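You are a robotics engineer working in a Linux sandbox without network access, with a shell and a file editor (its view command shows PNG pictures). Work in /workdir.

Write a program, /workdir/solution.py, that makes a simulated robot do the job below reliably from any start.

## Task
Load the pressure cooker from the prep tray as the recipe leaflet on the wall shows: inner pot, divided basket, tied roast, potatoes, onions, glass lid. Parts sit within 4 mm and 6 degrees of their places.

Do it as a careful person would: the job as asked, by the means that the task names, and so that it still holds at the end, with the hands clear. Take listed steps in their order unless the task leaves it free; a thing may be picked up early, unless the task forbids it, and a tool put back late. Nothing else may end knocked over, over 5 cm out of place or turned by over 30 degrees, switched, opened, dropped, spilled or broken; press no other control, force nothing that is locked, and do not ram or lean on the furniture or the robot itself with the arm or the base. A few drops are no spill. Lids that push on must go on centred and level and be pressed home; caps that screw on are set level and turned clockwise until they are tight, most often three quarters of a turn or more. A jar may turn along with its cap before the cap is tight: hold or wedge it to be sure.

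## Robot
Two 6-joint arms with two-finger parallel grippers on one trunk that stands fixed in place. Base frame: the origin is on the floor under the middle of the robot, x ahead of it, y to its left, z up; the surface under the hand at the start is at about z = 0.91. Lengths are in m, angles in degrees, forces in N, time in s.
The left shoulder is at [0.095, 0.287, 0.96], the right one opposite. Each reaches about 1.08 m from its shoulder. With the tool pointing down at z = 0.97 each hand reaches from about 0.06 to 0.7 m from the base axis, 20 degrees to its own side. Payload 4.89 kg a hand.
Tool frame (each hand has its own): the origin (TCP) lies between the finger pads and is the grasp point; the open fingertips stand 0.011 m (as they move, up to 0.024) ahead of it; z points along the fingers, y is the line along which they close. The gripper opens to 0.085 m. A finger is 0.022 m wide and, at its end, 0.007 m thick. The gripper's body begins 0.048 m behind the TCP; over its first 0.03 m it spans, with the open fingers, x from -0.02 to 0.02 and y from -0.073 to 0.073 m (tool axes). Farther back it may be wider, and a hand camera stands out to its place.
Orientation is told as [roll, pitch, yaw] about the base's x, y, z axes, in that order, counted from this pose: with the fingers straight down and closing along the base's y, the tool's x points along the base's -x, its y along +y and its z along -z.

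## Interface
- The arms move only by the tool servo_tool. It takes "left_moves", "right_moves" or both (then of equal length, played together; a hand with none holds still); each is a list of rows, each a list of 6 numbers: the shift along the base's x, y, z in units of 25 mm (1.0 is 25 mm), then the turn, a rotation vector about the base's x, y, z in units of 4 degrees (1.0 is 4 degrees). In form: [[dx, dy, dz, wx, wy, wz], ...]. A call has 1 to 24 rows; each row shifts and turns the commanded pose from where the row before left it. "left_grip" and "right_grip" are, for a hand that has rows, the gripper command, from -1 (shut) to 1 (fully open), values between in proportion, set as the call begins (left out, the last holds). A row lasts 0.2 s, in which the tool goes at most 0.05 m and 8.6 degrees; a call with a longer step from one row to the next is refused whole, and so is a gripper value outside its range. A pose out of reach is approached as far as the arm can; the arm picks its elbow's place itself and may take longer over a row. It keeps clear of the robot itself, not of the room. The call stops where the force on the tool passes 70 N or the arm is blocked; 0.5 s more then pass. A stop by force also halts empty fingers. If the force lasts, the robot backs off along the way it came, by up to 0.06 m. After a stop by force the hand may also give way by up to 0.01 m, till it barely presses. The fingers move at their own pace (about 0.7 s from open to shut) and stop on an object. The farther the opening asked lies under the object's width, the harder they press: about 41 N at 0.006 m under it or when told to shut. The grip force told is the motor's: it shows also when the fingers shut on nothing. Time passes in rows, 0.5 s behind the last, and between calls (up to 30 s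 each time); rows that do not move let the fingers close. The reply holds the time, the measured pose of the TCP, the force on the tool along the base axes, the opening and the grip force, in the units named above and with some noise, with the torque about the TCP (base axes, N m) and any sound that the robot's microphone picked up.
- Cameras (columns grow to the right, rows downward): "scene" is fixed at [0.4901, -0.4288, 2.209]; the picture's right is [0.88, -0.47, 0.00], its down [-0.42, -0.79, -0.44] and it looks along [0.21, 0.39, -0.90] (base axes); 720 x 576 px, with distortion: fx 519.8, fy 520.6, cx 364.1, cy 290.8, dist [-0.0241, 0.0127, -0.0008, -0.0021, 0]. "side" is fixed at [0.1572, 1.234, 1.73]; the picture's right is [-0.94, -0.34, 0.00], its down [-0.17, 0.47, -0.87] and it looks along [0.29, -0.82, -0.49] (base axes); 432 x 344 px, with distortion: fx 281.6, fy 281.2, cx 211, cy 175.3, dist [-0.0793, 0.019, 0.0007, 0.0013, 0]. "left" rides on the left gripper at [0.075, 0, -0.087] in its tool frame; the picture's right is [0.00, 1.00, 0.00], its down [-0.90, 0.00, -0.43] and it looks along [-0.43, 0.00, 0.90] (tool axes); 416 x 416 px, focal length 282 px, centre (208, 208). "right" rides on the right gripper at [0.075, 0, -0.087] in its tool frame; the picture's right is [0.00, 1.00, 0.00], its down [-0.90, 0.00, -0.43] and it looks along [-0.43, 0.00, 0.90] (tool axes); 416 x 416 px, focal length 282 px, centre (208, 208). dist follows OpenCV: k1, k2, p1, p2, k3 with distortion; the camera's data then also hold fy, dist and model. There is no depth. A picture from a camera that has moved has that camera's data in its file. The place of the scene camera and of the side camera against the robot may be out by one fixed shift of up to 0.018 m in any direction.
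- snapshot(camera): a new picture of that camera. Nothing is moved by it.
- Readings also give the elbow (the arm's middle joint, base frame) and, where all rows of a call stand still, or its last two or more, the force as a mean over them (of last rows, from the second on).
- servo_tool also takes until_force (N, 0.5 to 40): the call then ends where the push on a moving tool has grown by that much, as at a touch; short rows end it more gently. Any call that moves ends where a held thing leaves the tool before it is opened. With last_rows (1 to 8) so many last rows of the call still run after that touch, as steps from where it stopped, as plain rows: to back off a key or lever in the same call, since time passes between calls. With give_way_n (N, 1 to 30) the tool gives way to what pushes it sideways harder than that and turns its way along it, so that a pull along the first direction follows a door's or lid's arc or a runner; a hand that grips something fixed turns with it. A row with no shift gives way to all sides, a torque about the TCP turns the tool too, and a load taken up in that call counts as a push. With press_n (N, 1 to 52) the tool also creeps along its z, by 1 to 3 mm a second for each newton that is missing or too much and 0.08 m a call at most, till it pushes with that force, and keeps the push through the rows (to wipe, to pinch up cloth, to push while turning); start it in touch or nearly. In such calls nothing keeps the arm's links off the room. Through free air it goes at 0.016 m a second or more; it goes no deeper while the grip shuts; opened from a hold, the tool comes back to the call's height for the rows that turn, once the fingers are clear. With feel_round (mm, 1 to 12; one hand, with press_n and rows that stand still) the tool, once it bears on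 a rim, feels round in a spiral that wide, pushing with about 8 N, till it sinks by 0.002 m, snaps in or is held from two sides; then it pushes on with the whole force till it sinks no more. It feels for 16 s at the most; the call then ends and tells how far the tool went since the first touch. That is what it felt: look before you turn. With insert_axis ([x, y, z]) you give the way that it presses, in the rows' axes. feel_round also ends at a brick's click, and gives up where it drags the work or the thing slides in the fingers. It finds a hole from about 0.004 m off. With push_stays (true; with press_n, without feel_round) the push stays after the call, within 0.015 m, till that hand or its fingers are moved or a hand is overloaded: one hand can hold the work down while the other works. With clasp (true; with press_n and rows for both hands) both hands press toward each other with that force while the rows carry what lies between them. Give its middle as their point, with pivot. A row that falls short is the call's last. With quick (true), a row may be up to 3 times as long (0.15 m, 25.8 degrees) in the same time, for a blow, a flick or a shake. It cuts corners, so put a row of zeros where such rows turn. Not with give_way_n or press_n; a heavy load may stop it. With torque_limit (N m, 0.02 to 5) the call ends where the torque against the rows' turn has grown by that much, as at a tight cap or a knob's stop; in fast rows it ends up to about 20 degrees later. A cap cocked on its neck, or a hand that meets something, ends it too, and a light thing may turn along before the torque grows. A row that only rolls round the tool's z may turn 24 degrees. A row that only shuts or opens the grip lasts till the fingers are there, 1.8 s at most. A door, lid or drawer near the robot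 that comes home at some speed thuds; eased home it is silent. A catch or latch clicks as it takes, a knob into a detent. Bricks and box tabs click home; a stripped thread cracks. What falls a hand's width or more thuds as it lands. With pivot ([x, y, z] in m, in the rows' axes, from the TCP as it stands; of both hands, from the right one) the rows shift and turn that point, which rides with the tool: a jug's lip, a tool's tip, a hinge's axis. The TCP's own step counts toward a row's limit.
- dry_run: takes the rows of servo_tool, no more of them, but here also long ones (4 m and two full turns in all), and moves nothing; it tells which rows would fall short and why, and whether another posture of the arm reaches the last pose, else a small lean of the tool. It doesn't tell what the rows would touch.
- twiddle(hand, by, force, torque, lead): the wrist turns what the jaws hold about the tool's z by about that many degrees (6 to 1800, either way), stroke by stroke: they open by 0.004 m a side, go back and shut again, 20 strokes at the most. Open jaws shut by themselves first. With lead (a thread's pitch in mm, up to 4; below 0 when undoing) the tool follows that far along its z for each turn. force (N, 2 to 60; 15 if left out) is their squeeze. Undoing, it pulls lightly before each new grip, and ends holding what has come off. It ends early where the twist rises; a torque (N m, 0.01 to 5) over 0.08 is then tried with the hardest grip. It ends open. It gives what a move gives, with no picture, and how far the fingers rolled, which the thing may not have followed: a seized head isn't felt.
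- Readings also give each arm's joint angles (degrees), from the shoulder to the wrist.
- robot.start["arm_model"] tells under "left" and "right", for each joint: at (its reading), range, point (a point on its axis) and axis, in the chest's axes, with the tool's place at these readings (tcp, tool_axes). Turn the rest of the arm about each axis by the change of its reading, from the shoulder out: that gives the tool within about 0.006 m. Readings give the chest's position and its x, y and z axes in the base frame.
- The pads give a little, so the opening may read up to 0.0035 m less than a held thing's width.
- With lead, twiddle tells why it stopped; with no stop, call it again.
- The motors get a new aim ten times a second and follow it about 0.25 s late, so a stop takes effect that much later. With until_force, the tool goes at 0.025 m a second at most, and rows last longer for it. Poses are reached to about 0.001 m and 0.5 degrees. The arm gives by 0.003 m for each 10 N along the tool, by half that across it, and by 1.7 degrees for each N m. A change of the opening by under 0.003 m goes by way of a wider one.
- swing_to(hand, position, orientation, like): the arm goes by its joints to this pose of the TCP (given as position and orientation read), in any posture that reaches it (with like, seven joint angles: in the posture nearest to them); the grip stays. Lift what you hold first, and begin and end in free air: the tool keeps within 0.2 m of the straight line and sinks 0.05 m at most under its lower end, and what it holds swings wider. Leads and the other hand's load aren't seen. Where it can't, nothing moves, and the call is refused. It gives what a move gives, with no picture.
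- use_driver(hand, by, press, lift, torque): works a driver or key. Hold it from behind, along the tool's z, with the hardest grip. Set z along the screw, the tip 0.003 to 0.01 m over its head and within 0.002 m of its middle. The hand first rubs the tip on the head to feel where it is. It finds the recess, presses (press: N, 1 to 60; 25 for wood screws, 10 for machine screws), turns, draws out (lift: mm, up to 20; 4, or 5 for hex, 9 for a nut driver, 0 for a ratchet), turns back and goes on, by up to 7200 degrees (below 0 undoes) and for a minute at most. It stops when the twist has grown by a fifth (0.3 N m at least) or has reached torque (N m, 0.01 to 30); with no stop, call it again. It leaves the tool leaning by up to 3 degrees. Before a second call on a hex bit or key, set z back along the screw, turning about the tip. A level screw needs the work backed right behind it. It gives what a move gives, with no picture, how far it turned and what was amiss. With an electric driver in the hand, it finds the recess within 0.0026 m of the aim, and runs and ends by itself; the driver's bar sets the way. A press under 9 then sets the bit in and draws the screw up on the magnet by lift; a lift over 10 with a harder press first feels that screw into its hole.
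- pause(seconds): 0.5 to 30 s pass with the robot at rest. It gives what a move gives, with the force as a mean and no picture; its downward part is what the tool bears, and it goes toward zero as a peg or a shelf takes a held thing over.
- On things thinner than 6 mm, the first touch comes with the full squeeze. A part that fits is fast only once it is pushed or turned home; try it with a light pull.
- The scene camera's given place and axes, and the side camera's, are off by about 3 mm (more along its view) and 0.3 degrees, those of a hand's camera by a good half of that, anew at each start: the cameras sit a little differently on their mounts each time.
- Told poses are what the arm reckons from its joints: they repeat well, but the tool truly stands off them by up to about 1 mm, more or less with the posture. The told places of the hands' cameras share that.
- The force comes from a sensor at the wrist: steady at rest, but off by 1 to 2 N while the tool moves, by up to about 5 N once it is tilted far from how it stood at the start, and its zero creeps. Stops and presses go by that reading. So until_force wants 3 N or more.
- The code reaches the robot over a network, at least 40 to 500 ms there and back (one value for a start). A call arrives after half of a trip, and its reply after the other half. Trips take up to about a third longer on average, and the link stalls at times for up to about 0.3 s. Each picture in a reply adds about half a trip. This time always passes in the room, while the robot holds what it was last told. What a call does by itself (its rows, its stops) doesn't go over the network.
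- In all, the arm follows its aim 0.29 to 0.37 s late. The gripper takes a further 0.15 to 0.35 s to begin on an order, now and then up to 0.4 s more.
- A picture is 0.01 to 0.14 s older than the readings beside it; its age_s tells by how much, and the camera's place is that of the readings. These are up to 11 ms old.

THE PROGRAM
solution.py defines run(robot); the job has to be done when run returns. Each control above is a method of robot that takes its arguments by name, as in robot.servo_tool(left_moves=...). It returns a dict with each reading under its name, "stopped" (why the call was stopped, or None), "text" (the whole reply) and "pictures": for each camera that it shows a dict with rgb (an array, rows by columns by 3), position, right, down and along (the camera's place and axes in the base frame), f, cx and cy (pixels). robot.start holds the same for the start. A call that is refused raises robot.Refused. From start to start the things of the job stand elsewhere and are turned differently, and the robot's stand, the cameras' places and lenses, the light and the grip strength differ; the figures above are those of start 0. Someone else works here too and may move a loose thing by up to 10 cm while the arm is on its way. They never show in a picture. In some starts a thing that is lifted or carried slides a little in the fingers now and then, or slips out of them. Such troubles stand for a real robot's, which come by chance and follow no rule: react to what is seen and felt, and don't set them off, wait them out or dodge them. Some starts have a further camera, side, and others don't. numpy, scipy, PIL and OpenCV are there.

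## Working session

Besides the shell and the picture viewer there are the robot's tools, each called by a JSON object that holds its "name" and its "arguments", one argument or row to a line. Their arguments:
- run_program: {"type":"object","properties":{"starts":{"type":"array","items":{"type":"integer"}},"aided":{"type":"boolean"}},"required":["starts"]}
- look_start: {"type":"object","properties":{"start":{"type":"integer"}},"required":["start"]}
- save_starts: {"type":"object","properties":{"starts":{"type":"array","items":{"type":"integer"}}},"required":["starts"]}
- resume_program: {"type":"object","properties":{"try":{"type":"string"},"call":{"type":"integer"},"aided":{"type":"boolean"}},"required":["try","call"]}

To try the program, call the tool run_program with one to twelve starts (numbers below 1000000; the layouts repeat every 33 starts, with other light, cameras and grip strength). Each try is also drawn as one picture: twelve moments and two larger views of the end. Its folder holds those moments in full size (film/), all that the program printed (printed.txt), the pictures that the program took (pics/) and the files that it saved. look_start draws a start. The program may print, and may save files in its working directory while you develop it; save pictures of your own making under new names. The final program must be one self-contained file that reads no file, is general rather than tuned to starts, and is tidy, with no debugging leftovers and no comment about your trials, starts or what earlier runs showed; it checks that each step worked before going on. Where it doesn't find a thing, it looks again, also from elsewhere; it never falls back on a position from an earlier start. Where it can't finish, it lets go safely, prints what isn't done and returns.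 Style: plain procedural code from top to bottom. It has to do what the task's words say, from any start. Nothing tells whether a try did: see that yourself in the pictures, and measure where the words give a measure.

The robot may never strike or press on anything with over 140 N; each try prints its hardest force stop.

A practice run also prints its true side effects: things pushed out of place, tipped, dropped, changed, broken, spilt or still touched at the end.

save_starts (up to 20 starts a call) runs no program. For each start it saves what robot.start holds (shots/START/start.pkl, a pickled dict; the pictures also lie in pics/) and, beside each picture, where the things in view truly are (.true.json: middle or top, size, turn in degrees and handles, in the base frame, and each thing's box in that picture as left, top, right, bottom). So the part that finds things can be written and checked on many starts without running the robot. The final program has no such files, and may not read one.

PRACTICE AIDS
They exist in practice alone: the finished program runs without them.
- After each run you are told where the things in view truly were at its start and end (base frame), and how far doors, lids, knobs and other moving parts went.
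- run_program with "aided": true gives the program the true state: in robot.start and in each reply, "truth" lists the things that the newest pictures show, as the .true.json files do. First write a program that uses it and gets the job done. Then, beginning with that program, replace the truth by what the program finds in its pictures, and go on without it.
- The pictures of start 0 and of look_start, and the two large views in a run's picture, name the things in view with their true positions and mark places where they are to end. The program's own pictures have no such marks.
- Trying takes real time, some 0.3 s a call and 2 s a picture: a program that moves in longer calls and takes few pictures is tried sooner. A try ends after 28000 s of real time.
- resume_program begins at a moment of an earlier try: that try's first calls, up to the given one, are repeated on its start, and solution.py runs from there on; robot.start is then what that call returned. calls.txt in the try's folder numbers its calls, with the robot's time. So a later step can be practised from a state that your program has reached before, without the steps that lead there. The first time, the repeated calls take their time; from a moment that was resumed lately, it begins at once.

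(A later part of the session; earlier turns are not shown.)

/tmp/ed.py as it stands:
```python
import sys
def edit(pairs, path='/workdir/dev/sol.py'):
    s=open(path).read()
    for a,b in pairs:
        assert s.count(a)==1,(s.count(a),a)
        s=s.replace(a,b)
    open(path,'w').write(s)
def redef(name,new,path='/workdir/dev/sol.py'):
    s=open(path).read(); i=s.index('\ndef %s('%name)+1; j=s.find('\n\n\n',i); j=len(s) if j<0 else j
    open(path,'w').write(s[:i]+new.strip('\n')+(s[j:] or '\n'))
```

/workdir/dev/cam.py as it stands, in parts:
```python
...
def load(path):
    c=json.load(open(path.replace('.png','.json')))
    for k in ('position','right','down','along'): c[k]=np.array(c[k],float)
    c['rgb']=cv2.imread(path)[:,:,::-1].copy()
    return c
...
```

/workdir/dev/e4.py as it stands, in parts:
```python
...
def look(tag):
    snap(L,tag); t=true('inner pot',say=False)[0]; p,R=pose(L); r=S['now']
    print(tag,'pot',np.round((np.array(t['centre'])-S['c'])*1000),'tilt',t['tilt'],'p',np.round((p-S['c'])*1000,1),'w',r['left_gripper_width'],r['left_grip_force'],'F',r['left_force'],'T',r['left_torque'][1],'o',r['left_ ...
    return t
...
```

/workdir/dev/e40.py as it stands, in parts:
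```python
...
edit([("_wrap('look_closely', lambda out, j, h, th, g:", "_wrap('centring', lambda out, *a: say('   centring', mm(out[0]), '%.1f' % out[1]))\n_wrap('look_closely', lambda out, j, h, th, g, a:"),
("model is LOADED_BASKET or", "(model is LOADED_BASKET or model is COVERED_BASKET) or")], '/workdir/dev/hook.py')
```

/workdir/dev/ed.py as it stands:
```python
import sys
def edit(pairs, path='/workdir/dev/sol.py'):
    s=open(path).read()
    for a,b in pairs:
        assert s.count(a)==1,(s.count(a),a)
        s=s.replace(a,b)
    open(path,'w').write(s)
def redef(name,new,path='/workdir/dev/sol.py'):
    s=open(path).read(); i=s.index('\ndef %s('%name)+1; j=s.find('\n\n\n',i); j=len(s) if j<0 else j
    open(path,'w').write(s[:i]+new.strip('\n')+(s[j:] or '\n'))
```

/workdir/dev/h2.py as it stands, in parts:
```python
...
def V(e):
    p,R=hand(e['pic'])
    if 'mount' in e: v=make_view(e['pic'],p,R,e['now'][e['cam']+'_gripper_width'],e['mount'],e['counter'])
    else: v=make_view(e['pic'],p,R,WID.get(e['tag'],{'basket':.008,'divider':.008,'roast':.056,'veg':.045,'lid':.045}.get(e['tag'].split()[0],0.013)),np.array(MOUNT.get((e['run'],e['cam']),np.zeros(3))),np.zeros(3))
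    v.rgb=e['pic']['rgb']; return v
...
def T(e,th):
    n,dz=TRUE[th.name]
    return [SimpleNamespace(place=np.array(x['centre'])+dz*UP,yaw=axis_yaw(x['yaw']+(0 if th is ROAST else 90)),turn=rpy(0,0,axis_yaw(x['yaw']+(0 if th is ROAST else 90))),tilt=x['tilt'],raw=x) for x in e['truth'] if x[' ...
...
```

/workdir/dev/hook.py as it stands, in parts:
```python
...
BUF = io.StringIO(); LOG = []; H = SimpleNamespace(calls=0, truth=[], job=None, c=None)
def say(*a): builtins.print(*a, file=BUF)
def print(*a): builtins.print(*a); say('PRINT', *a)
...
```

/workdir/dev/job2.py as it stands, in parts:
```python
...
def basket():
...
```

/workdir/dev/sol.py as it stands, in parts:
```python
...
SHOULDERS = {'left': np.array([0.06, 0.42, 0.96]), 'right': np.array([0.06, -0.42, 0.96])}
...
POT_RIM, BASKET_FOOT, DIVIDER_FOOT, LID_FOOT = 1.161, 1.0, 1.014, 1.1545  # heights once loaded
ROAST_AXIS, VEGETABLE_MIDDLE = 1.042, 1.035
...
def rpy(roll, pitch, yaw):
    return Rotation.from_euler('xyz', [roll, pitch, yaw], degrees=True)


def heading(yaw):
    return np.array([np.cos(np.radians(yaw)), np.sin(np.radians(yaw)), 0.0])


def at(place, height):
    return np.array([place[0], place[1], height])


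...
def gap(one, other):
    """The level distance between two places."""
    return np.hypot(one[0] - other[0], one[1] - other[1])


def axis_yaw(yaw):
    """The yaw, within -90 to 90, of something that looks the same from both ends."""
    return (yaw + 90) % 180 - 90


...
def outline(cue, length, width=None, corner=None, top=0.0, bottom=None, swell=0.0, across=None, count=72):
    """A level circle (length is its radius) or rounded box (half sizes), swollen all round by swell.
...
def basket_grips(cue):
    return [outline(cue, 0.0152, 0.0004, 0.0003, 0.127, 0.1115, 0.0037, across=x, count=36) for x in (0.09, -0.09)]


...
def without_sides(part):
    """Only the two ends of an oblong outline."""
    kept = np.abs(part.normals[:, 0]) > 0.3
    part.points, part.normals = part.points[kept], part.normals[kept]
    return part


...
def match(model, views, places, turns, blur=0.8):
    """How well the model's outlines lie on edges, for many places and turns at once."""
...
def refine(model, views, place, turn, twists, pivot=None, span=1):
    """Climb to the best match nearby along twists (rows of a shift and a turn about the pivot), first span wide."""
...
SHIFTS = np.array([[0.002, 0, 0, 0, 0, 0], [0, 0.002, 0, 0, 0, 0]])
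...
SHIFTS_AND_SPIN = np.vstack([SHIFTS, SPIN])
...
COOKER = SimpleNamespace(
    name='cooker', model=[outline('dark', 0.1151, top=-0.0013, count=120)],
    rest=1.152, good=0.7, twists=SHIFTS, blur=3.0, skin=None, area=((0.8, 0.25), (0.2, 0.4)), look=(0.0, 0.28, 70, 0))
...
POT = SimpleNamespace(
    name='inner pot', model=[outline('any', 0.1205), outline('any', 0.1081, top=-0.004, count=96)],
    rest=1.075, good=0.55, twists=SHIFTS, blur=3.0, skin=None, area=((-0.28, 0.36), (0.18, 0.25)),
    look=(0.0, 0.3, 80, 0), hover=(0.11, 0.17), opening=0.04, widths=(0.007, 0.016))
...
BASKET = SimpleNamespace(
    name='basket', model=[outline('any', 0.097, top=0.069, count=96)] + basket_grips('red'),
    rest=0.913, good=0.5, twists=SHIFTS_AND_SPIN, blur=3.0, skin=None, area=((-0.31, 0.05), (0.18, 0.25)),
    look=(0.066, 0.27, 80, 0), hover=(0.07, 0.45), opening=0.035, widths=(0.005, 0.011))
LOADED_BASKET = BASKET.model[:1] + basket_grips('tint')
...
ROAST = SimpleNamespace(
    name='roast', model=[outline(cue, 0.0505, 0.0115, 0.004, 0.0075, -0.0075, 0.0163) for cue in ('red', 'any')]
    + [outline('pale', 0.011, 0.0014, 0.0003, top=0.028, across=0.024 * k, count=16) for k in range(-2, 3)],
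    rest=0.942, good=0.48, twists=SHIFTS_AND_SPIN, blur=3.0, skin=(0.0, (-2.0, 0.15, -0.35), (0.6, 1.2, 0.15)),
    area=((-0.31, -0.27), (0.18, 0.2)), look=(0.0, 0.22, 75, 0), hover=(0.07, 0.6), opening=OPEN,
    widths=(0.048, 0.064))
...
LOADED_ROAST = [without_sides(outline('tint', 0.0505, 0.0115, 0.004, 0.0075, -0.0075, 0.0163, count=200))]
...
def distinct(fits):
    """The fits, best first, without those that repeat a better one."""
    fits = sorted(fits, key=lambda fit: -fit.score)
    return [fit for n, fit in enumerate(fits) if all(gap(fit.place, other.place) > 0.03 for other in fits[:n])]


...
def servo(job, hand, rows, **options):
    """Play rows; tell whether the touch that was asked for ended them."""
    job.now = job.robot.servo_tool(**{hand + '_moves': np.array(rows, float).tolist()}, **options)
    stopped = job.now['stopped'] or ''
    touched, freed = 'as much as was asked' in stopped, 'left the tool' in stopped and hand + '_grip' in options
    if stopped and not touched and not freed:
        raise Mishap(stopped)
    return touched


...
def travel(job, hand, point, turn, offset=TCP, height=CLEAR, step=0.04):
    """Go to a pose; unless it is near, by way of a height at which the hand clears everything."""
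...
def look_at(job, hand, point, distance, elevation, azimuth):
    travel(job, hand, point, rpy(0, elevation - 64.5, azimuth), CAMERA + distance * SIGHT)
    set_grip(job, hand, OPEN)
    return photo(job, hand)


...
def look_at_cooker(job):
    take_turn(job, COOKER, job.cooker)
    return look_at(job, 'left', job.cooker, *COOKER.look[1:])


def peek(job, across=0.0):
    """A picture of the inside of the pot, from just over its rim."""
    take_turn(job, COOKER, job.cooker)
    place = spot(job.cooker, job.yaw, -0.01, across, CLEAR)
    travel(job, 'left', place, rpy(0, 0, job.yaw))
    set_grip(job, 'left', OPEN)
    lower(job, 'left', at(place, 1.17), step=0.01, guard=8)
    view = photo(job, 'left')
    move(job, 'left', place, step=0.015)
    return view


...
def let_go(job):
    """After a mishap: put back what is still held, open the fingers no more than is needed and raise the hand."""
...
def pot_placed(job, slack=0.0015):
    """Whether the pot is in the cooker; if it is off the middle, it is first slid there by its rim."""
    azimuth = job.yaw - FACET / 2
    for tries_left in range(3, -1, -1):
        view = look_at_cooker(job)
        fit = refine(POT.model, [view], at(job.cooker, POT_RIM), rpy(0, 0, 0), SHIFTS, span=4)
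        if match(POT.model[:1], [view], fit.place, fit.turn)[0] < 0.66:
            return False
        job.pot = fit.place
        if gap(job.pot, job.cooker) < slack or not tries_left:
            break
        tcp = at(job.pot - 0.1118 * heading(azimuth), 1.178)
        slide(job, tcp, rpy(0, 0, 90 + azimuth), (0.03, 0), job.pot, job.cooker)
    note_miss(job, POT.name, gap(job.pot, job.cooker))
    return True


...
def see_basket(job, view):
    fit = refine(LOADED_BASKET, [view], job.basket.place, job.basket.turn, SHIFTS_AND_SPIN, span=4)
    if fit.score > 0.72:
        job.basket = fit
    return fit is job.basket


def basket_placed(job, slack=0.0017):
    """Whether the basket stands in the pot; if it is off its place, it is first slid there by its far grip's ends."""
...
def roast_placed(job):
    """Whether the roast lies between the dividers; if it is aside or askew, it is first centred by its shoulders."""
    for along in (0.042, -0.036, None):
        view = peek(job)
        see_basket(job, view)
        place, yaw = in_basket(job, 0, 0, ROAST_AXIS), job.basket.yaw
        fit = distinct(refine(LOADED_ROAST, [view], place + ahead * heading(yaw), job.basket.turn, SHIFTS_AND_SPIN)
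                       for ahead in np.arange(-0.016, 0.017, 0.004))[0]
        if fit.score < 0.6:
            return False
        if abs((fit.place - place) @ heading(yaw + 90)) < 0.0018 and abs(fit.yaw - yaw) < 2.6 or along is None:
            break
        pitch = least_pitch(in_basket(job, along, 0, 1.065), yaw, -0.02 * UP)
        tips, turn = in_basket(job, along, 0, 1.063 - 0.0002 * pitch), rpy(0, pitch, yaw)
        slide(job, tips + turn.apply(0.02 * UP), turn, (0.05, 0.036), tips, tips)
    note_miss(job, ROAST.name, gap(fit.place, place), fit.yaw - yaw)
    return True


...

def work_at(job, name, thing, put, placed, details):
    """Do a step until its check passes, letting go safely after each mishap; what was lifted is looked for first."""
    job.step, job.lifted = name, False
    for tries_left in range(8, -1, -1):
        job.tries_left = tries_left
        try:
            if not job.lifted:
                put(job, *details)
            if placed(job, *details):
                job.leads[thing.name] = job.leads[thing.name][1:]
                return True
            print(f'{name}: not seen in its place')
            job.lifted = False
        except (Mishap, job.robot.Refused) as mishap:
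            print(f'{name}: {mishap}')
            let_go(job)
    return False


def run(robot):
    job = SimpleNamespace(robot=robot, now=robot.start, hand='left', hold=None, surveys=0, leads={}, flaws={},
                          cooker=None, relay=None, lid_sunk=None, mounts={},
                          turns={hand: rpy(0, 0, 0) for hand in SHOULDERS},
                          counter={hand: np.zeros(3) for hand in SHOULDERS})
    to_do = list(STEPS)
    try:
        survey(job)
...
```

```bash
cd /workdir/dev && cat > t1.py <<'E'
from h2 import *
import glob
from multiprocessing import Pool
def ends(sign):
    p=without_sides(outline('tint', 0.0505, 0.0115, 0.004, 0.0075, -0.0075, 0.0163, count=200)); k=p.normals[:,0]*sign>0
    p.points,p.normals=p.points[k],p.normals[k]; return [p]
def one(d):
    L=pickle.load(open(d+'/log.pkl','rb')); out=[]
    for e in [e for e in L if 'roast_placed' in e['tag']]:
        v=V(e); tb=T(e,BASKET)[0]
        b=refine(LOADED_BASKET,[v],tb.place,tb.turn,SHIFTS_AND_SPIN,span=2)
        t=[t for t in T(e,ROAST) if gap(t.place,b.place)<0.05]
        if not t: continue
        t=t[0]; place=at(b.place,ROAST_AXIS)
        g=distinct(refine(LOADED_ROAST,[v],place+a*heading(b.yaw),b.turn,SHIFTS_AND_SPIN) for a in np.arange(-0.016,0.017,0.004))[0]
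        r=[(g.place-t.place)[0]*1e3-(b.place-tb.place)[0]*1e3]
        for s in (1,-1):
            xs=np.arange(-12,13)*0.0005; sc=match(ends(s),[v],g.place+xs[:,None]*heading(g.yaw),g.turn)
            r+=[r[0]+xs[sc.argmax()]*1e3,sc.max()]
        out.append([d[-12:],e['call']]+r+[t.tilt,axis_yaw(g.yaw-t.yaw)])
    return out
if __name__=='__main__':
    ds=[d for p in ('03[4-7]','04[026]') for d in glob.glob('/workdir/runs/%s_*'%p) if os.path.exists(d+'/log.pkl')]
    R=sum(Pool(4).map(one,ds),[]); P=np.array([r[2:] for r in R]); np.set_printoptions(precision=2)
    print('both far fs near ns tilt yaw'); print(P.mean(0),P.std(0),P.min(0),P.max(0),sep='\n')
    for r in R:
        if abs(r[2])>1.5 or abs(r[-1])>3: print(r[:2],np.array(r[2:]))
E
timeout 560 python3 t1.py
```

```text
both far fs near ns tilt yaw
[ 0.29 -0.07  1.17  2.79  0.69  2.16  0.43]
[0.91 0.97 0.2  2.12 0.07 8.18 1.6 ]
[-1.68 -2.18  0.62 -0.14  0.57  0.   -1.72]
[ 2.86  2.86  1.39  7.    0.82 36.    8.06]
['/037_start10', 157] [ 1.6  -0.4   0.62  1.6   0.8   0.    0.72]
['/034_start75', 202] [ 1.4   0.9   0.82  4.9   0.65 25.    4.34]
['/034_start75', 218] [ 1.26  1.26  0.87  1.26  0.62 36.    8.06]
['/034_start75', 234] [ 1.    1.    0.84  7.    0.66 36.    4.54]
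['/034_start69', 211] [2.45 1.45 1.06 3.45 0.75 0.   1.92]
['042_start111', 286] [-1.68 -2.18  1.15  0.32  0.68  0.    0.  ]
['/040_start10', 175] [ 2.86  2.86  0.65  4.86  0.79  0.   -0.06]
['/040_start26', 190] [ 1.54  2.04  0.76  6.54  0.81  0.   -0.26]
```

```bash
cd /workdir && python3 - <<'E'
import sys; sys.path.insert(0,'dev')
from ed import *
edit([("if it is aside or askew, it is first centred by its shoulders","if it is off its place, it is first slid there by its shoulders"),
("""        if abs((fit.place - place) @ heading(yaw + 90)) < 0.0018 and abs(fit.yaw - yaw) < 2.6 or along is None:
""","""        ahead, aside, _ = job.basket.turn.inv().apply(fit.place - place)
        if abs(ahead) < 0.003 and abs(aside) < 0.0018 and abs(fit.yaw - yaw) < 2.6 or along is None:
"""),
("(0.05, 0.036), tips, tips)","(0.05, 0.034), tips, tips - 0.7 * ahead * heading(yaw))"),
("""    touched, freed = 'as much as was asked' in stopped, 'left the tool' in stopped and hand + '_grip' in options
""","""    touched = 'as much as was asked' in stopped
    freed = 'left the tool' in stopped and (job.hold is None or hand + '_grip' in options)
"""),
("    return look_at(job, 'left', job.cooker, *COOKER.look[1:])","    return look_at(job, 'left', job.cooker, *COOKER.look[1:3], job.glance)"),
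("    travel(job, 'left', place, rpy(0, 0, job.yaw))\n","    travel(job, 'left', place, rpy(0, 0, job.yaw + job.glance))\n"),
])
redef('work_at','''
def work_at(job, name, thing, put, placed, details):
    """Do a step until its check passes, letting go safely after each mishap.

    What was lifted is looked for in the cooker first; if it is then missed on the counter too, again at another angle.
    """
    job.step, job.lifted, job.glance, looked = name, False, 0, False
    for tries_left in range(8, -1, -1):
        job.tries_left = tries_left
        try:
            if not job.lifted:
                put(job, *details)
            if placed(job, *details):
                job.leads[thing.name] = job.leads[thing.name][1:]
                return True
            print(f'{name}: not seen in its place')
            job.lifted, looked = False, True
        except Missing:
            if job.glance or not looked:
                raise
            job.lifted, job.glance = True, 15
        except (Mishap, job.robot.Refused) as mishap:
            print(f'{name}: {mishap}')
            let_go(job)
    return False
''')
E
awk 'length>120' dev/sol.py; grep -h 'see_basket<basket_placed' runs/037_*/notes.txt runs/04[026]_*/notes.txt | awk '{print $5}' | sort -n | head -12 | tr '\n' ' '; echo; cat > dev/t1.py <<'E'
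from h2 import *
import glob
S=[]
for d in glob.glob('/workdir/runs/037_*')+glob.glob('/workdir/runs/04[026]_*'):
    L=pickle.load(open(d+'/log.pkl','rb'))
    es=[e for e in L if 'pot_placed' in e['tag']]
    for e in es[:1]+es[-1:]+[e for e in L if 'find_cooker' in e['tag']][-1:]:
        v=V(e); c=T(e,COOKER)[0].place
        f=refine(POT.model,[v],at(c,POT_RIM),rpy(0,0,0),SHIFTS,span=4)
        S.append((any(gap(t.place,c)<0.02 for t in T(e,POT)),round(match(POT.model[:1],[v],f.place,f.turn)[0],2)))
print(sorted(s for p,s in S if p)[:6],sorted(s for p,s in S if not p)[-6:])
E
cd dev; python3 t1.py | sed 's/np.float64//g'
```

```text
0.42 0.42 0.47 0.64 0.64 0.76 0.76 0.77 0.79 0.83 0.83 0.83 
[(0.97), (0.97), (0.99), (1.03), (1.05), (1.05)] [(0.44), (0.44), (0.44), (0.45), (0.47), (0.6)]
```

```bash
cd /workdir/dev && cat > t1.py <<'E'
from h2 import *
import glob
S=[]
for d in glob.glob('/workdir/runs/03[47]_*')+glob.glob('/workdir/runs/04[026]_*'):
    L=pickle.load(open(d+'/log.pkl','rb'))
    es=[e for e in L if 'peek<basket_placed' in e['tag']]
    for e in es[:3]+es[-1:]+[e for e in L if 'see_vegetables' in e['tag']][-1:]:
        v=V(e); c=[T(x,COOKER)[0].place for x in L if T(x,COOKER)][0]
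        f=refine(LOADED_BASKET,[v],at(c,BASKET_FOOT),rpy(0,0,-2),SHIFTS_AND_SPIN,span=4)
        S.append([any(gap(t.place,c)<0.02 for t in T(e,BASKET)),f.score]+[match(m,[v],f.place,f.turn)[0] for m in (basket_grips('red'),basket_grips('faint red'),basket_grips('tint'))])
S=np.array(S,float); np.set_printoptions(precision=2)
print(np.sort(S[S[:,0]>0,1:],0)[:4]); print(np.sort(S[S[:,0]<1,1:],0)[-4:])
E
python3 t1.py
```

```text
[[0.73 0.17 0.19 0.61]
 [0.75 0.27 0.33 0.63]
 [0.76 0.28 0.36 0.63]
 [0.76 0.31 0.36 0.65]]
[[0.47 0.08 0.15 0.32]
 [0.5  0.09 0.17 0.32]
 [0.52 0.1  0.17 0.34]
 [0.59 0.13 0.24 0.36]]
```

```bash
cd /workdir && python3 - <<'E'
import sys,pickle; sys.path.insert(0,'dev')
from ed import *
edit([("    if fit.score > 0.72:\n        job.basket = fit","    if match(LOADED_BASKET[1:], [view], fit.place, fit.turn)[0] > 0.48:\n        job.basket = fit"),
("fit.place, fit.turn)[0] < 0.66:","fit.place, fit.turn)[0] < 0.76:"),
("""    What was lifted is looked for in the cooker first; if it is then missed on the counter too, again at another angle.
""","""    What was lifted is sought in the cooker, then on the counter, then in the cooker again at another angle.
""")])
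L=pickle.load(open('runs/046_start360/log.pkl','rb')); e=[e for e in L if e['cam']=='left'][-1]
s=open('dev/sol.py').read().replace('abs(ahead) < 0.003','abs(ahead) < 0.0012')+open('dev/hook.py').read()+'''
def _run(robot):
    job = SimpleNamespace(robot=robot, now=robot.pause(seconds=0.5), hand='left', hold=None, surveys=0, leads={}, flaws={}, relay=None, lid_sunk=None,
        mounts={'left': np.array(%s)}, counter={'left': np.array(%s)})
    job.turns = {hand: rpy(*job.now[hand + '_orientation']) for hand in SHOULDERS}; H.job = job
    job.cooker = job.pot = np.array([0.865, 0.26, 1.152]); job.yaw = -2.0
    job.basket = SimpleNamespace(place=at(job.cooker, 1.0), turn=rpy(0, 0, -2), yaw=-2)
    job.glance = 15
    say(roast_placed(job), basket_placed(job, 0.003), job.flaws)
    builtins.print(BUF.getvalue())
''' % (list(map(float,e['mount'])), list(map(float,e['counter'])))
open('solution.py','w').write(s)
E
```

```text
(no output)
```

{"name": "resume_program", "arguments": {
  "try": "046_start360",
  "call": 250,
  "aided": true
}}

```text
start 360: the program ran to its end; ended at 678 s after 44 calls; force stops 0; side effects: none; picture: runs/048_start360/film.png
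truly, at the start (base frame, m): inner pot middle [0.547, 0.637, 0.992], turned -87.0 degrees; roasting basket middle [0.552, 0.254, 0.979], turned -91.0 degrees; basket divider middle [0.55, 0.114, 0.955], turned -91.0 degrees; basket divider middle [0.549, 0.069, 0.955], turned -91.0 degrees; tied roast middle [0.548, -0.004, 0.942], turned 1.0 degrees; red potato middle [0.502, -0.087, 0.935], turned -91.0 degrees; white onion middle [0.592, -0.089, 0.936], turned -91.0 degrees; red potato middle [0.585, -0.33, 0.931], turned 44.0 degrees; white onion middle [0.615, -0.172, 0.936], turned -160.0 degrees; glass lid middle [0.855, 0.556, 0.935], turned -90.0 degrees; prep tray middle [0.55, 0.084, 0.921], turned -91.0 degrees
truly, at the end (base frame, m): inner pot middle [0.865, 0.259, 1.078], turned -94.0 degrees; roasting basket middle [0.866, 0.259, 1.065], turned -93.0 degrees; basket divider middle [0.868, 0.294, 1.055], turned -93.0 degrees; basket divider middle [0.862, 0.225, 1.055], turned -93.0 degrees; tied roast middle [0.868, 0.258, 1.042], turned -4.0 degrees; red potato middle [0.502, -0.087, 0.935], turned -91.0 degrees; white onion middle [0.592, -0.089, 0.936], turned -91.0 degrees; red potato middle [0.585, -0.33, 0.931], turned 44.0 degrees; white onion middle [0.615, -0.172, 0.936], turned -160.0 degrees; glass lid middle [0.855, 0.556, 0.935], turned -90.0 degrees; pressure cooker middle [0.865, 0.26, 1.031], turned -92.0 degrees; meat key middle [0.708, 0.265, 1.022], slid to -0.0 (shut 0.0, open 0.002); steam key middle [0.707, 0.23, 1.022], slid to -0.0 (shut 0.0, open 0.002); rice key middle [0.709, 0.301, 1.022], slid to -0.0 (shut 0.0, open 0.002); slow key middle [0.708, 0.265, 0.993], slid to -0.0 (shut 0.0, open 0.002); warm key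 middle [0.707, 0.23, 0.993], slid to -0.0 (shut 0.0, open 0.002)
truly, parts that move: meat key slides from 0 (shut) to 2 (open) mm: -0 at the start, -0 to -0 on the way, -0 at the end; steam key slides from 0 (shut) to 2 (open) mm: -0 at the start, -0 to -0 on the way, -0 at the end; rice key slides from 0 (shut) to 2 (open) mm: -0 at the start, -0 to -0 on the way, -0 at the end; slow key slides from 0 (shut) to 2 (open) mm: -0 at the start, -0 to -0 on the way, -0 at the end; warm key slides from 0 (shut) to 2 (open) mm: -0 at the start, -0 to -0 on the way, -0 at the end; plus key slides from 0 (shut) to 2 (open) mm: -0 at the start, -0 to -0 on the way, -0 at the end; minus key slides from 0 (shut) to 2 (open) mm: -0 at the start, -0 to -0 on the way, -0 at the end
oast_placed t620 p[40.6,-4.5,1085.8] o[0.0, -7.1, -3.3] F[2.1, -0.6, 6.1] w0.0344 g2 
   #22 see_basket<roast_placed basket score 0.73 err [1.1,1.2,0.0] yaw 1.0 TRUE [1.0,-1.0,1065.0] y-93 t0
   #22 distinct<roast_placed roast score 0.51 err [-14.3,9.3,0.0] yaw -2.9 TRUE [2.0,-2.0,1042.0] y-6 t0
   #22 distinct<roast_placed roast score 0.66 err [-10.2,0.0,0.0] yaw 3.1 TRUE [2.0,-2.0,1042.0] y-6 t0
   #22 distinct<roast_placed roast score 0.66 err [-10.3,-0.1,0.0] yaw 3.0 TRUE [2.0,-2.0,1042.0] y-6 t0
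   #22 distinct<roast_placed roast score 0.56 err [-6.0,-0.8,0.0] yaw 3.1 TRUE [2.0,-2.0,1042.0] y-6 t0
   #22 distinct<roast_placed roast score 0.89 err [1.1,0.1,0.0] yaw 0.0 TRUE [2.0,-2.0,1042.0] y-6 t0
   #22 distinct<roast_placed roast score 0.89 err [1.1,0.1,0.0] yaw 0.0 TRUE [2.0,-2.0,1042.0] y-6 t0
   #22 distinct<roast_placed roast score 0.89 err [1.3,0.2,0.0] yaw 0.0 TRUE [2.0,-2.0,1042.0] y-6 t0
   #22 distinct<roast_placed roast score 0.89 err [1.2,0.1,0.0] yaw 0.0 TRUE [2.0,-2.0,1042.0] y-6 t0
   #22 distinct<roast_placed roast score 0.89 err [1.3,0.1,0.0] yaw 0.0 TRUE [2.0,-2.0,1042.0] y-6 t0
   #30 release release<slide<roast_placed t651 p[-34.1,1.4,1084.9] o[0.1, 0.1, -1.8] F[1.5, -1.1, 8.2] w0.0333 g4 
   #38 see_basket<roast_placed basket score 0.72 err [1.0,-1.1,0.0] yaw -0.4 TRUE [1.0,-1.0,1065.0] y-93 t0
   #38 distinct<roast_placed roast score 0.49 err [-15.6,8.2,0.0] yaw -3.0 TRUE [3.0,-2.0,1042.0] y-4 t0
   #38 distinct<roast_placed roast score 0.64 err [-11.0,0.2,0.0] yaw 1.5 TRUE [3.0,-2.0,1042.0] y-4 t0
   #38 distinct<roast_placed roast score 0.64 err [-11.0,0.2,0.0] yaw 1.5 TRUE [3.0,-2.0,1042.0] y-4 t0
   #38 distinct<roast_placed roast score 0.63 err [-6.9,-0.4,0.0] yaw 1.0 TRUE [3.0,-2.0,1042.0] y-4 t0
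   #38 distinct<roast_placed roast score 0.89 err [0.5,-0.4,0.0] yaw 0.0 TRUE [3.0,-2.0,1042.0] y-4 t0
   #38 distinct<roast_placed roast score 0.89 err [0.5,-0.4,0.0] yaw 0.1 TRUE [3.0,-2.0,1042.0] y-4 t0
   #38 distinct<roast_placed roast score 0.89 err [0.6,-0.3,0.0] yaw 0.1 TRUE [3.0,-2.0,1042.0] y-4 t0
   #38 distinct<roast_placed roast score 0.89 err [0.6,-0.4,0.0] yaw 0.0 TRUE [3.0,-2.0,1042.0] y-4 t0
   #38 distinct<roast_placed roast score 0.89 err [0.4,-0.5,0.0] yaw 0.0 TRUE [3.0,-2.0,1042.0] y-4 t0
   #40 pot_placed<basket_placed inner pot score 1.01 err [1.4,-0.3,-0.0] TRUE [0.0,-1.0,1078.0] y-94 t0
   #44 see_basket<basket_placed basket score 0.73 err [1.1,1.1,0.0] yaw 1.1 TRUE [1.0,-1.0,1065.0] y-93 t0
True True {}
```

```bash
cd /workdir && wc -l dev/sol.py && sed -n 1,400p dev/sol.py
```

```text
1132 dev/sol.py
"""Load the pressure cooker: inner pot, basket, two dividers, roast, potatoes, onions, glass lid.

Things are found by fitting outline models to the edges in the hand cameras' pictures. A hand's turn is the
robot's roll, pitch and yaw: at zero the fingers point along -z, close along y and have the camera at -x.
"""
import itertools
from types import SimpleNamespace

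import cv2
import numpy as np
from scipy.spatial.transform import Rotation

UP = np.array([0.0, 0.0, 1.0])
TCP = np.zeros(3)
CAMERA = np.array([-0.075, 0.0, 0.087])
SIGHT = np.array([0.4305, 0.0, -0.9026])
SHOULDERS = {'left': np.array([0.06, 0.42, 0.96]), 'right': np.array([0.06, -0.42, 0.96])}
PARKS = {'left': np.array([0.42, 0.5, 1.36]), 'right': np.array([0.15, -0.85, 1.3])}
REACH = 0.808
OPEN = 0.085
COUNTER = 0.91
CLEAR = 1.22  # at this height of the TCP an empty hand passes over the cooker
POT_RIM, BASKET_FOOT, DIVIDER_FOOT, LID_FOOT = 1.161, 1.0, 1.014, 1.1545  # heights once loaded
ROAST_AXIS, VEGETABLE_MIDDLE = 1.042, 1.035
FACET = 18  # the pot's wall and the lid's skirt have flats this many degrees apart


class Mishap(Exception):
    """A step went wrong; another try may mend it."""


class Missing(Exception):
    """A thing is nowhere to be seen."""


# ---------------------------------------------------------------- geometry

def rpy(roll, pitch, yaw):
    return Rotation.from_euler('xyz', [roll, pitch, yaw], degrees=True)


def heading(yaw):
    return np.array([np.cos(np.radians(yaw)), np.sin(np.radians(yaw)), 0.0])


def at(place, height):
    return np.array([place[0], place[1], height])


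def spot(place, yaw, along, across, height):
    return at(place + along * heading(yaw) + across * heading(yaw + 90), height)


def unit(vector):
    return vector / np.linalg.norm(vector)


def gap(one, other):
    """The level distance between two places."""
    return np.hypot(one[0] - other[0], one[1] - other[1])


def axis_yaw(yaw):
    """The yaw, within -90 to 90, of something that looks the same from both ends."""
    return (yaw + 90) % 180 - 90


def tip_length(width):
    """How far the fingertips stand ahead of the TCP at this opening."""
    return 0.024 - 0.0572 * (1 - np.cos(np.arcsin((width / 2 - 0.005) / 0.0572)))


# ---------------------------------------------------------------- pictures

def project(view, points):
    local = (points - view.eye) @ view.axes.T
    return local[..., :2] / np.maximum(local[..., 2:], 1e-3) * view.f + view.centre


def sample(image, pixels):
    """Interpolated values of an image at an array of pixels; 0 outside of it."""
    flat = pixels.reshape(-1, 2).astype(np.float32)
    padded = np.resize(flat, (-(-len(flat) // 1024), 1024, 2))
    values = cv2.remap(image, padded, None, cv2.INTER_LINEAR).reshape(-1, *image.shape[2:])
    return values[:len(flat)].reshape(pixels.shape[:-1] + image.shape[2:])


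def gripper_mask(view, width):
    """1 where a hand camera sees past its own gripper, else 0."""
    half, tip = width / 2, -tip_length(width)
    finger = [(0.011, half + y, tip + z) for y in (0, 0.0135) for z in (0, 0.04)]
    links = [(0.019, half + 0.002, tip + 0.043), (0.014, half + 0.014, tip + 0.03), (0.014, half + 0.033, tip + 0.047),
             (0.014, 0.066 + 0.24 * half, 0.06 + 0.55 * half), (0.019, 0.006, 0.08)]
    palm = [(0.015, y, z) for y in (-0.001, 0.033) for z in (0.046, 0.08)]
    free = np.ones(view.tones.shape[:2], np.float32)
    for part, side in itertools.product((finger, links, palm), (1, -1)):
        corners = view.tcp + view.turn.apply(np.vstack([np.array(part) * [x, side, 1] for x in (1, -1)]))
        cv2.fillConvexPoly(free, cv2.convexHull(project(view, corners).astype(np.int32)), 0)
    return cv2.erode(free, np.ones((7, 7)), borderValue=0)


def make_view(picture, tcp, turn, width, mount, counter):
    """A picture, as log brightness, redness and yellowness, with its camera and the counter's tones in it."""
    red, green, blue = np.log(picture['rgb'].astype(np.float32) + 10).transpose(2, 0, 1)
    view = SimpleNamespace(tones=np.dstack([(red + green + blue) / 3, red - green, green - blue]), edges={},
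                           eye=np.array(picture['position']) + turn.apply(mount), tcp=tcp, turn=turn,
                           axes=np.array([picture['right'], picture['down'], picture['along']]),
                           f=picture['f'], centre=np.array([picture['cx'], picture['cy']]), counter=counter)
    view.free = gripper_mask(view, width)
    return view


SIDED_CUES = {'dark': [1, 0, 0], 'light': [-1, 0, 0], 'red': [0, -1, 0], 'faint red': [0, -5, 0], 'pale': [0, 1, 0]}
PLAIN_CUES = {'any': [1, 1.5, 1.5], 'tint': [1, 6, 5]}


def edge_field(view, cue, blur):
    """Edges evened out for contrast: for a sided cue they point away from that side, else their angle is doubled."""
    if (cue, blur) not in view.edges:
        tones = cv2.GaussianBlur(view.tones * np.float32({**SIDED_CUES, **PLAIN_CUES}[cue]), (0, 0), blur)
        dv, du = np.gradient(tones, axis=(0, 1))
        power = (du ** 2 + dv ** 2).sum(2)
        if cue in PLAIN_CUES:
            field = np.dstack([(du ** 2 - dv ** 2).sum(2), 2 * (du * dv).sum(2)]) / np.sqrt(power + 1e-9)[..., None]
        else:
            field = np.dstack([du.sum(2), dv.sum(2)])
        level = np.sqrt(cv2.GaussianBlur(power, (0, 0), 2 + 2 * blur)) + 0.03 / blur
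        view.edges[cue, blur] = field / level[..., None]
    return view.edges[cue, blur]


def mount_error(views):
    """Where a camera sits against its told place, from the light strips on the sides of the open finger pads."""
    along, across = np.linspace(-0.004, 0.0235, 20), np.linspace(0.045, 0.0485, 12)
    strip = [(np.full(20, 0.044), along, (-1, 0)), (np.full(20, 0.0495), along, (1, 0)),
             (across, np.full(12, 0.0255), (0, 1))]
    best = np.zeros(3)
    for blur, step, span in ((2.0, 0.0008, 8), (0.8, 0.0002, 5)):
        shifts = best + step * np.array(list(itertools.product(range(-span, span + 1), repeat=3)))
        scores = np.zeros(len(shifts))
        for view, (y, z, (ny, nz)), side in itertools.product(views, strip, (1, -1)):
            points = np.c_[np.full(len(y), -0.011), side * y, z]
            beside = points[0] + 0.001 * np.array([0, side * ny, nz])
            first, last, outer = project(view, view.tcp + view.turn.apply([points[0], points[-1], beside]))
            normal = unit((last - first)[::-1] * [1, -1])
            normal *= np.sign(normal @ (outer - first))
            pixels = project(view, view.tcp + (points - shifts[:, None]) @ view.turn.as_matrix().T)
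            scores += (sample(edge_field(view, 'light', blur), pixels) @ normal).sum(1)
        best = shifts[scores.argmax()]
    return best


def counter_tones(views):
    """The usual tones of the front of the counter."""
    grid = np.array([[x, y, COUNTER] for x in np.arange(0.33, 0.62, 0.01) for y in np.arange(-0.6, 1.0, 0.01)])
    tones = [sample(view.tones, project(view, grid))[sample(view.free, project(view, grid)) > 0.99] for view in views]
    return np.median(np.vstack(tones), 0)


# ---------------------------------------------------------------- outline models

def outline(cue, length, width=None, corner=None, top=0.0, bottom=None, swell=0.0, across=None, count=72):
    """A level circle (length is its radius) or rounded box (half sizes), swollen all round by swell.

    With across, the box lies crosswise at that distance along the thing's own x.
    """
    width = length if width is None else width
    corner = width if corner is None else corner
    angles = np.linspace(0, 2 * np.pi, 720, endpoint=False) + 1e-3
    normals = np.c_[np.cos(angles), np.sin(angles)]
    path = np.sign(normals) * [length - corner, width - corner] + corner * normals
    swollen = path + swell * normals
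    steps = np.linalg.norm(np.roll(swollen, -1, axis=0) - swollen, axis=1)
    marks = (np.arange(count) + 0.5) / count * steps.sum()
    x, y, nx, ny = (np.interp(marks, np.cumsum(steps) - steps, values, period=steps.sum())
                    for values in (*path.T, *normals.T))
    if across is not None:
        x, y, nx, ny = across - y, x, -ny, nx
    return SimpleNamespace(cue=cue, points=np.c_[x, y, np.full(count, top)], normals=np.c_[nx, ny, np.zeros(count)],
                           depth=0.0 if bottom is None else top - bottom, swell=swell)


def basket_grips(cue):
    return [outline(cue, 0.0152, 0.0004, 0.0003, 0.127, 0.1115, 0.0037, across=x, count=36) for x in (0.09, -0.09)]


def divider_tab(cue, place=TCP):
    part = outline(cue, 0.0175, 0.0015, 0.0003, 0.079, 0.055, 0.0024, count=48)
    part.points += place
    return part


def without_sides(part):
    """Only the two ends of an oblong outline."""
    kept = np.abs(part.normals[:, 0]) > 0.3
    part.points, part.normals = part.points[kept], part.normals[kept]
    return part


def trace(part, view, places, turns):
    """Pixels and outward picture normals of an outline for many poses at once."""
    eyes = np.einsum('cji,cj->ci', turns, view.eye - places)
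    rays = part.points - eyes[:, None]
    rays[..., 2] -= part.depth * ((rays * part.normals).sum(2) < 0)
    outward = np.cross(np.cross(part.normals, UP), rays)
    outward /= np.linalg.norm(outward, axis=2, keepdims=True)
    to_camera = (view.axes @ turns).transpose(0, 2, 1)
    local = (rays + part.swell * outward) @ to_camera
    normals = (outward @ to_camera)[..., :2]
    pixels = local[..., :2] / np.maximum(local[..., 2:], 1e-3) * view.f + view.centre
    return pixels, normals / np.linalg.norm(normals, axis=2, keepdims=True)


def match(model, views, places, turns, blur=0.8):
    """How well the model's outlines lie on edges, for many places and turns at once."""
    places = np.atleast_2d(places)
    turns = np.broadcast_to(turns.as_matrix(), (len(places), 3, 3))
    total, seen = np.zeros(len(places)), np.zeros(len(places))
    for view, part in itertools.product(views, model):
        near = (np.abs(project(view, places) - view.centre) < 2 * view.centre).all(1)
        if not near.any():
            continue
        pixels, normals = trace(part, view, places[near], turns[near])
        if part.cue in PLAIN_CUES:
            normals = np.dstack([normals[..., 0] ** 2 - normals[..., 1] ** 2, 2 * normals[..., 0] * normals[..., 1]])
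        free = sample(view.free, pixels)
        total[near] += (free * (sample(edge_field(view, part.cue, blur), pixels) * normals).sum(2)).sum(1)
        seen[near] += free.sum(1)
    return total / np.maximum(seen, 0.6 * sum(len(part.points) for part in model))


def refine(model, views, place, turn, twists, pivot=None, span=1):
    """Climb to the best match nearby along twists (rows of a shift and a turn about the pivot), first span wide."""
    pivot = place if pivot is None else pivot
    for blur, scale in ((2.0, 1), (1.3, 0.5), (0.8, 0.2), (0.8, 0.07)):
        for _ in range(8):
            counts = sorted(range(-span, span + 1), key=abs)
            moves = scale * np.array(list(itertools.product(counts, repeat=len(twists)))) @ twists
            swings = Rotation.from_rotvec(moves[:, 3:], degrees=True)
            places = pivot + swings.apply(place - pivot) + moves[:, :3]
            scores = match(model, views, places, swings * turn, blur)
            best, span = int(scores.argmax()), 1
            place, turn, pivot = places[best], swings[best] * turn, pivot + moves[best, :3]
            if best == 0:
                break
    return SimpleNamespace(place=place, turn=turn, yaw=turn.as_euler('xyz', degrees=True)[2], score=scores[best])


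SHIFTS = np.array([[0.002, 0, 0, 0, 0, 0], [0, 0.002, 0, 0, 0, 0]])
SPIN = np.array([[0, 0, 0, 0, 0, 2.0]])
SHIFTS_AND_SPIN = np.vstack([SHIFTS, SPIN])


def line(yaw):
    """The twists of a fit that may only shift along yaw."""
    return np.array([np.r_[0.002 * heading(yaw), 0, 0, 0]])


# model: outlines about the thing's origin; rest: the origin's height on the counter; good: the least score of a fit;
# twists: how a fit may vary; blur: of the first search, in pixels; skin: a height over the origin and the range of
# tones there against the counter's; area: where it is sought, as a middle and half sizes from the cooker; look: the
# height over the origin, distance, elevation and azimuth of a close look; hover: the height of the last look and the
# share of its score that the fit must keep there; opening: of the fingers as they come; widths: as they hold it.
COOKER = SimpleNamespace(
    name='cooker', model=[outline('dark', 0.1151, top=-0.0013, count=120)],
    rest=1.152, good=0.7, twists=SHIFTS, blur=3.0, skin=None, area=((0.8, 0.25), (0.2, 0.4)), look=(0.0, 0.28, 70, 0))
HANDLES = [outline('dark', 0.0473, 0.015, top=-0.0127, across=x, count=48) for x in (0.15, -0.15)]
POT = SimpleNamespace(
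    name='inner pot', model=[outline('any', 0.1205), outline('any', 0.1081, top=-0.004, count=96)],
    rest=1.075, good=0.55, twists=SHIFTS, blur=3.0, skin=None, area=((-0.28, 0.36), (0.18, 0.25)),
    look=(0.0, 0.3, 80, 0), hover=(0.11, 0.17), opening=0.04, widths=(0.007, 0.016))
HELD_POT = [outline('any', 0.1205, count=360), outline('any', 0.1081, top=-0.004, count=360),
            outline('light', 0.08, top=-0.163, count=96), outline('light', 0.1, top=-0.163, count=96)]
BASKET = SimpleNamespace(
    name='basket', model=[outline('any', 0.097, top=0.069, count=96)] + basket_grips('red'),
    rest=0.913, good=0.5, twists=SHIFTS_AND_SPIN, blur=3.0, skin=None, area=((-0.31, 0.05), (0.18, 0.25)),
    look=(0.066, 0.27, 80, 0), hover=(0.07, 0.45), opening=0.035, widths=(0.005, 0.011))
LOADED_BASKET = BASKET.model[:1] + basket_grips('tint')
COVERED_BASKET = basket_grips('faint red') + [divider_tab('faint red', [0, y, 0.014]) for y in (0.035, -0.035)]
DIVIDER = SimpleNamespace(
    name='divider', model=[divider_tab('red')], rest=0.914, good=0.8, twists=SHIFTS_AND_SPIN, blur=2.0,
    skin=(0.07, (-2.0, 0.4, -0.3), (0.6, 1.6, 0.16)), area=((-0.3, -0.18), (0.18, 0.2)), look=(0.066, 0.2, 75, 0),
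    hover=(0.066, 0.6), opening=0.03, widths=(0.005, 0.011))
ROAST = SimpleNamespace(
    name='roast', model=[outline(cue, 0.0505, 0.0115, 0.004, 0.0075, -0.0075, 0.0163) for cue in ('red', 'any')]
    + [outline('pale', 0.011, 0.0014, 0.0003, top=0.028, across=0.024 * k, count=16) for k in range(-2, 3)],
    rest=0.942, good=0.48, twists=SHIFTS_AND_SPIN, blur=3.0, skin=(0.0, (-2.0, 0.15, -0.35), (0.6, 1.2, 0.15)),
    area=((-0.31, -0.27), (0.18, 0.2)), look=(0.0, 0.22, 75, 0), hover=(0.07, 0.6), opening=OPEN,
    widths=(0.048, 0.064))
ROAST_BACK = np.array([[[x, 0.0265 * np.sin(angle), 0.0255 * np.cos(angle)] for angle in np.radians(range(-45, 46, 2))]
                       for x in np.arange(-0.052, -0.005, 0.001)])
LOADED_ROAST = [without_sides(outline('tint', 0.0505, 0.0115, 0.004, 0.0075, -0.0075, 0.0163, count=200))]
POTATO = SimpleNamespace(
    name='potato', model=[outline('red', 0.0001, top=-0.001, swell=0.0226, count=48)],
    rest=0.934, good=0.7, twists=SHIFTS, blur=2.0, skin=(0.0, (-1.2, 0.26, -0.25), (0.6, 0.7, 0.13)),
    area=((-0.31, -0.42), (0.21, 0.32)), look=(0.0, 0.22, 70, 0), hover=(0.06, 0.6), opening=0.062,
    widths=(0.038, 0.05))
ONION = SimpleNamespace(
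    name='onion', model=[outline('tint', 0.0003, top=-0.0025, swell=0.0225, count=48)],
    rest=0.935, good=0.65, twists=SHIFTS, blur=2.0, skin=(0.0, (-0.6, -0.2, -0.13), (1.2, 0.08, 0.16)),
    area=POTATO.area, look=POTATO.look, hover=POTATO.hover, opening=POTATO.opening, widths=POTATO.widths)
LOADED_VEGETABLE = [outline('tint', 0.0001, top=-0.0015, swell=0.0226, count=48)]
LID = SimpleNamespace(
    name='lid', model=[outline('any', 0.1205, top=0.0104, count=96),
                       outline('dark', 0.0166, top=0.0426, bottom=0.024, swell=0.006, count=48)],
    rest=0.91, good=0.55, twists=SHIFTS, blur=3.0, skin=(0.045, (-4.0, -0.4, -0.6), (-0.6, 0.2, 0.2)),
    area=((-0.08, 0.3), (0.25, 0.18)), look=(0.02, 0.33, 55, 25), hover=(0.07, 0.36), opening=0.065,
    widths=(0.035, 0.05))
VENT = [outline('dark', 0.0022, top=0.018, count=24)]


def has_skin(thing, view, places):
    """Which of these places have the thing's colour."""
    height, low, high = thing.skin
    pixels = project(view, places + height * UP)
    tones = sample(cv2.blur(view.tones, (3, 3) if thing is DIVIDER else (9, 9)), pixels) - view.counter
    return (sample(view.free, pixels) > 0.5) & (tones > low).all(1) & (tones < high).all(1)


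def search(thing, views, middle, half_sizes):
    """Fits, best first, of what looks like the thing in a level rectangle."""
    step = 0.003 * thing.blur * (views[0].eye[2] - middle[2]) + 0.0005
    xs, ys = (np.arange(-half, half, step) for half in half_sizes)
    grid = middle + [[x, y, 0] for x in xs for y in ys]
    if thing.skin:
        grid = grid[np.any([has_skin(thing, view, grid) for view in views], 0)]
    if not len(grid):
        return []
    turned = len(thing.twists) > 2
    rough, yaws = thing.model[:1] if turned else thing.model, range(-90, 90, 15) if turned and thing.skin else [0]
    scores = np.max([match(rough, views, grid, rpy(0, 0, yaw), thing.blur) for yaw in yaws], 0)
    trials = np.array(list(itertools.product(range(-2, 3), range(-2, 3), range(-90, 90, 3))) if turned else [TCP])
    shifts, turns = step * trials * [1, 1, 0], Rotation.from_rotvec(trials * UP, degrees=True)
    fits = []
    while len(fits) < 8 and scores.max() > 0.1:
        place = grid[scores.argmax()]
        scores[np.linalg.norm(grid - place, axis=1) < 0.02] = 0
        best = int(match(thing.model, views, place + shifts, turns, 2.0).argmax())
        fits.append(refine(thing.model, views, place + shifts[best], turns[best], thing.twists, span=2))
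    return distinct(fits)


def distinct(fits):
    """The fits, best first, without those that repeat a better one."""
    fits = sorted(fits, key=lambda fit: -fit.score)
    return [fit for n, fit in enumerate(fits) if all(gap(fit.place, other.place) > 0.03 for other in fits[:n])]


# ---------------------------------------------------------------- moving

def pose(job, hand):
    return np.array(job.now[hand + '_position']), rpy(*job.now[hand + '_orientation'])


def height_of(job):
    """The height of the working hand's TCP."""
    return job.now[job.hand + '_position'][2]


def stretch(hand, tcp, turn):
    """How far the upper arm and the forearm must span for this pose."""
    fingers, side = turn.apply(-UP), np.sign(SHOULDERS[hand][1])
    wrist = tcp - 0.242 * fingers - SHOULDERS[hand]
    swing = np.arctan2(wrist[1], wrist[0]) + side * np.arcsin(min(1, 0.134 / np.hypot(wrist[0], wrist[1])))
    normal = heading(np.degrees(swing) + 90)
    return np.linalg.norm(wrist + side * 0.134 * normal - 0.1 * unit(np.cross(fingers, normal)))


def within_reach(hand, point, turn, offset):
    """The pose that brings the hand's offset to point, leaning outward no more than the arm needs."""
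    axis = unit(np.cross(point - SHOULDERS[hand], UP))
    for lean in np.arange(0, 45, 0.25):
        leaned = Rotation.from_rotvec(lean * axis, degrees=True) * turn
        if stretch(hand, point - leaned.apply(offset), leaned) <= REACH:
            break
    return point - leaned.apply(offset), leaned


def least_pitch(point, yaw, offset=TCP):
    """The pitch nearest to upright at which the left hand brings its offset to point."""
    turns = {pitch: rpy(0, pitch, yaw) for pitch in range(0, -40, -1)}
    return next((pitch for pitch, turn in turns.items()
                 if stretch('left', point - turn.apply(offset), turn) < REACH - 0.002), -40)


def rows_between(poses):
    return np.array([np.r_[(b[0] - a[0]) / 0.025, (b[1] * a[1].inv()).as_rotvec(degrees=True) / 4]
                     for a, b in zip(poses, poses[1:])])


def servo(job, hand, rows, **options):
    """Play rows; tell whether the touch that was asked for ended them."""
    job.now = job.robot.servo_tool(**{hand + '_moves': np.array(rows, float).tolist()}, **options)
    stopped = job.now['stopped'] or ''
    touched = 'as much as was asked' in stopped
    freed = 'left the tool' in stopped and (job.hold is None or hand + '_grip' in options)
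    if stopped and not touched and not freed:
        raise Mishap(stopped)
    return touched
```

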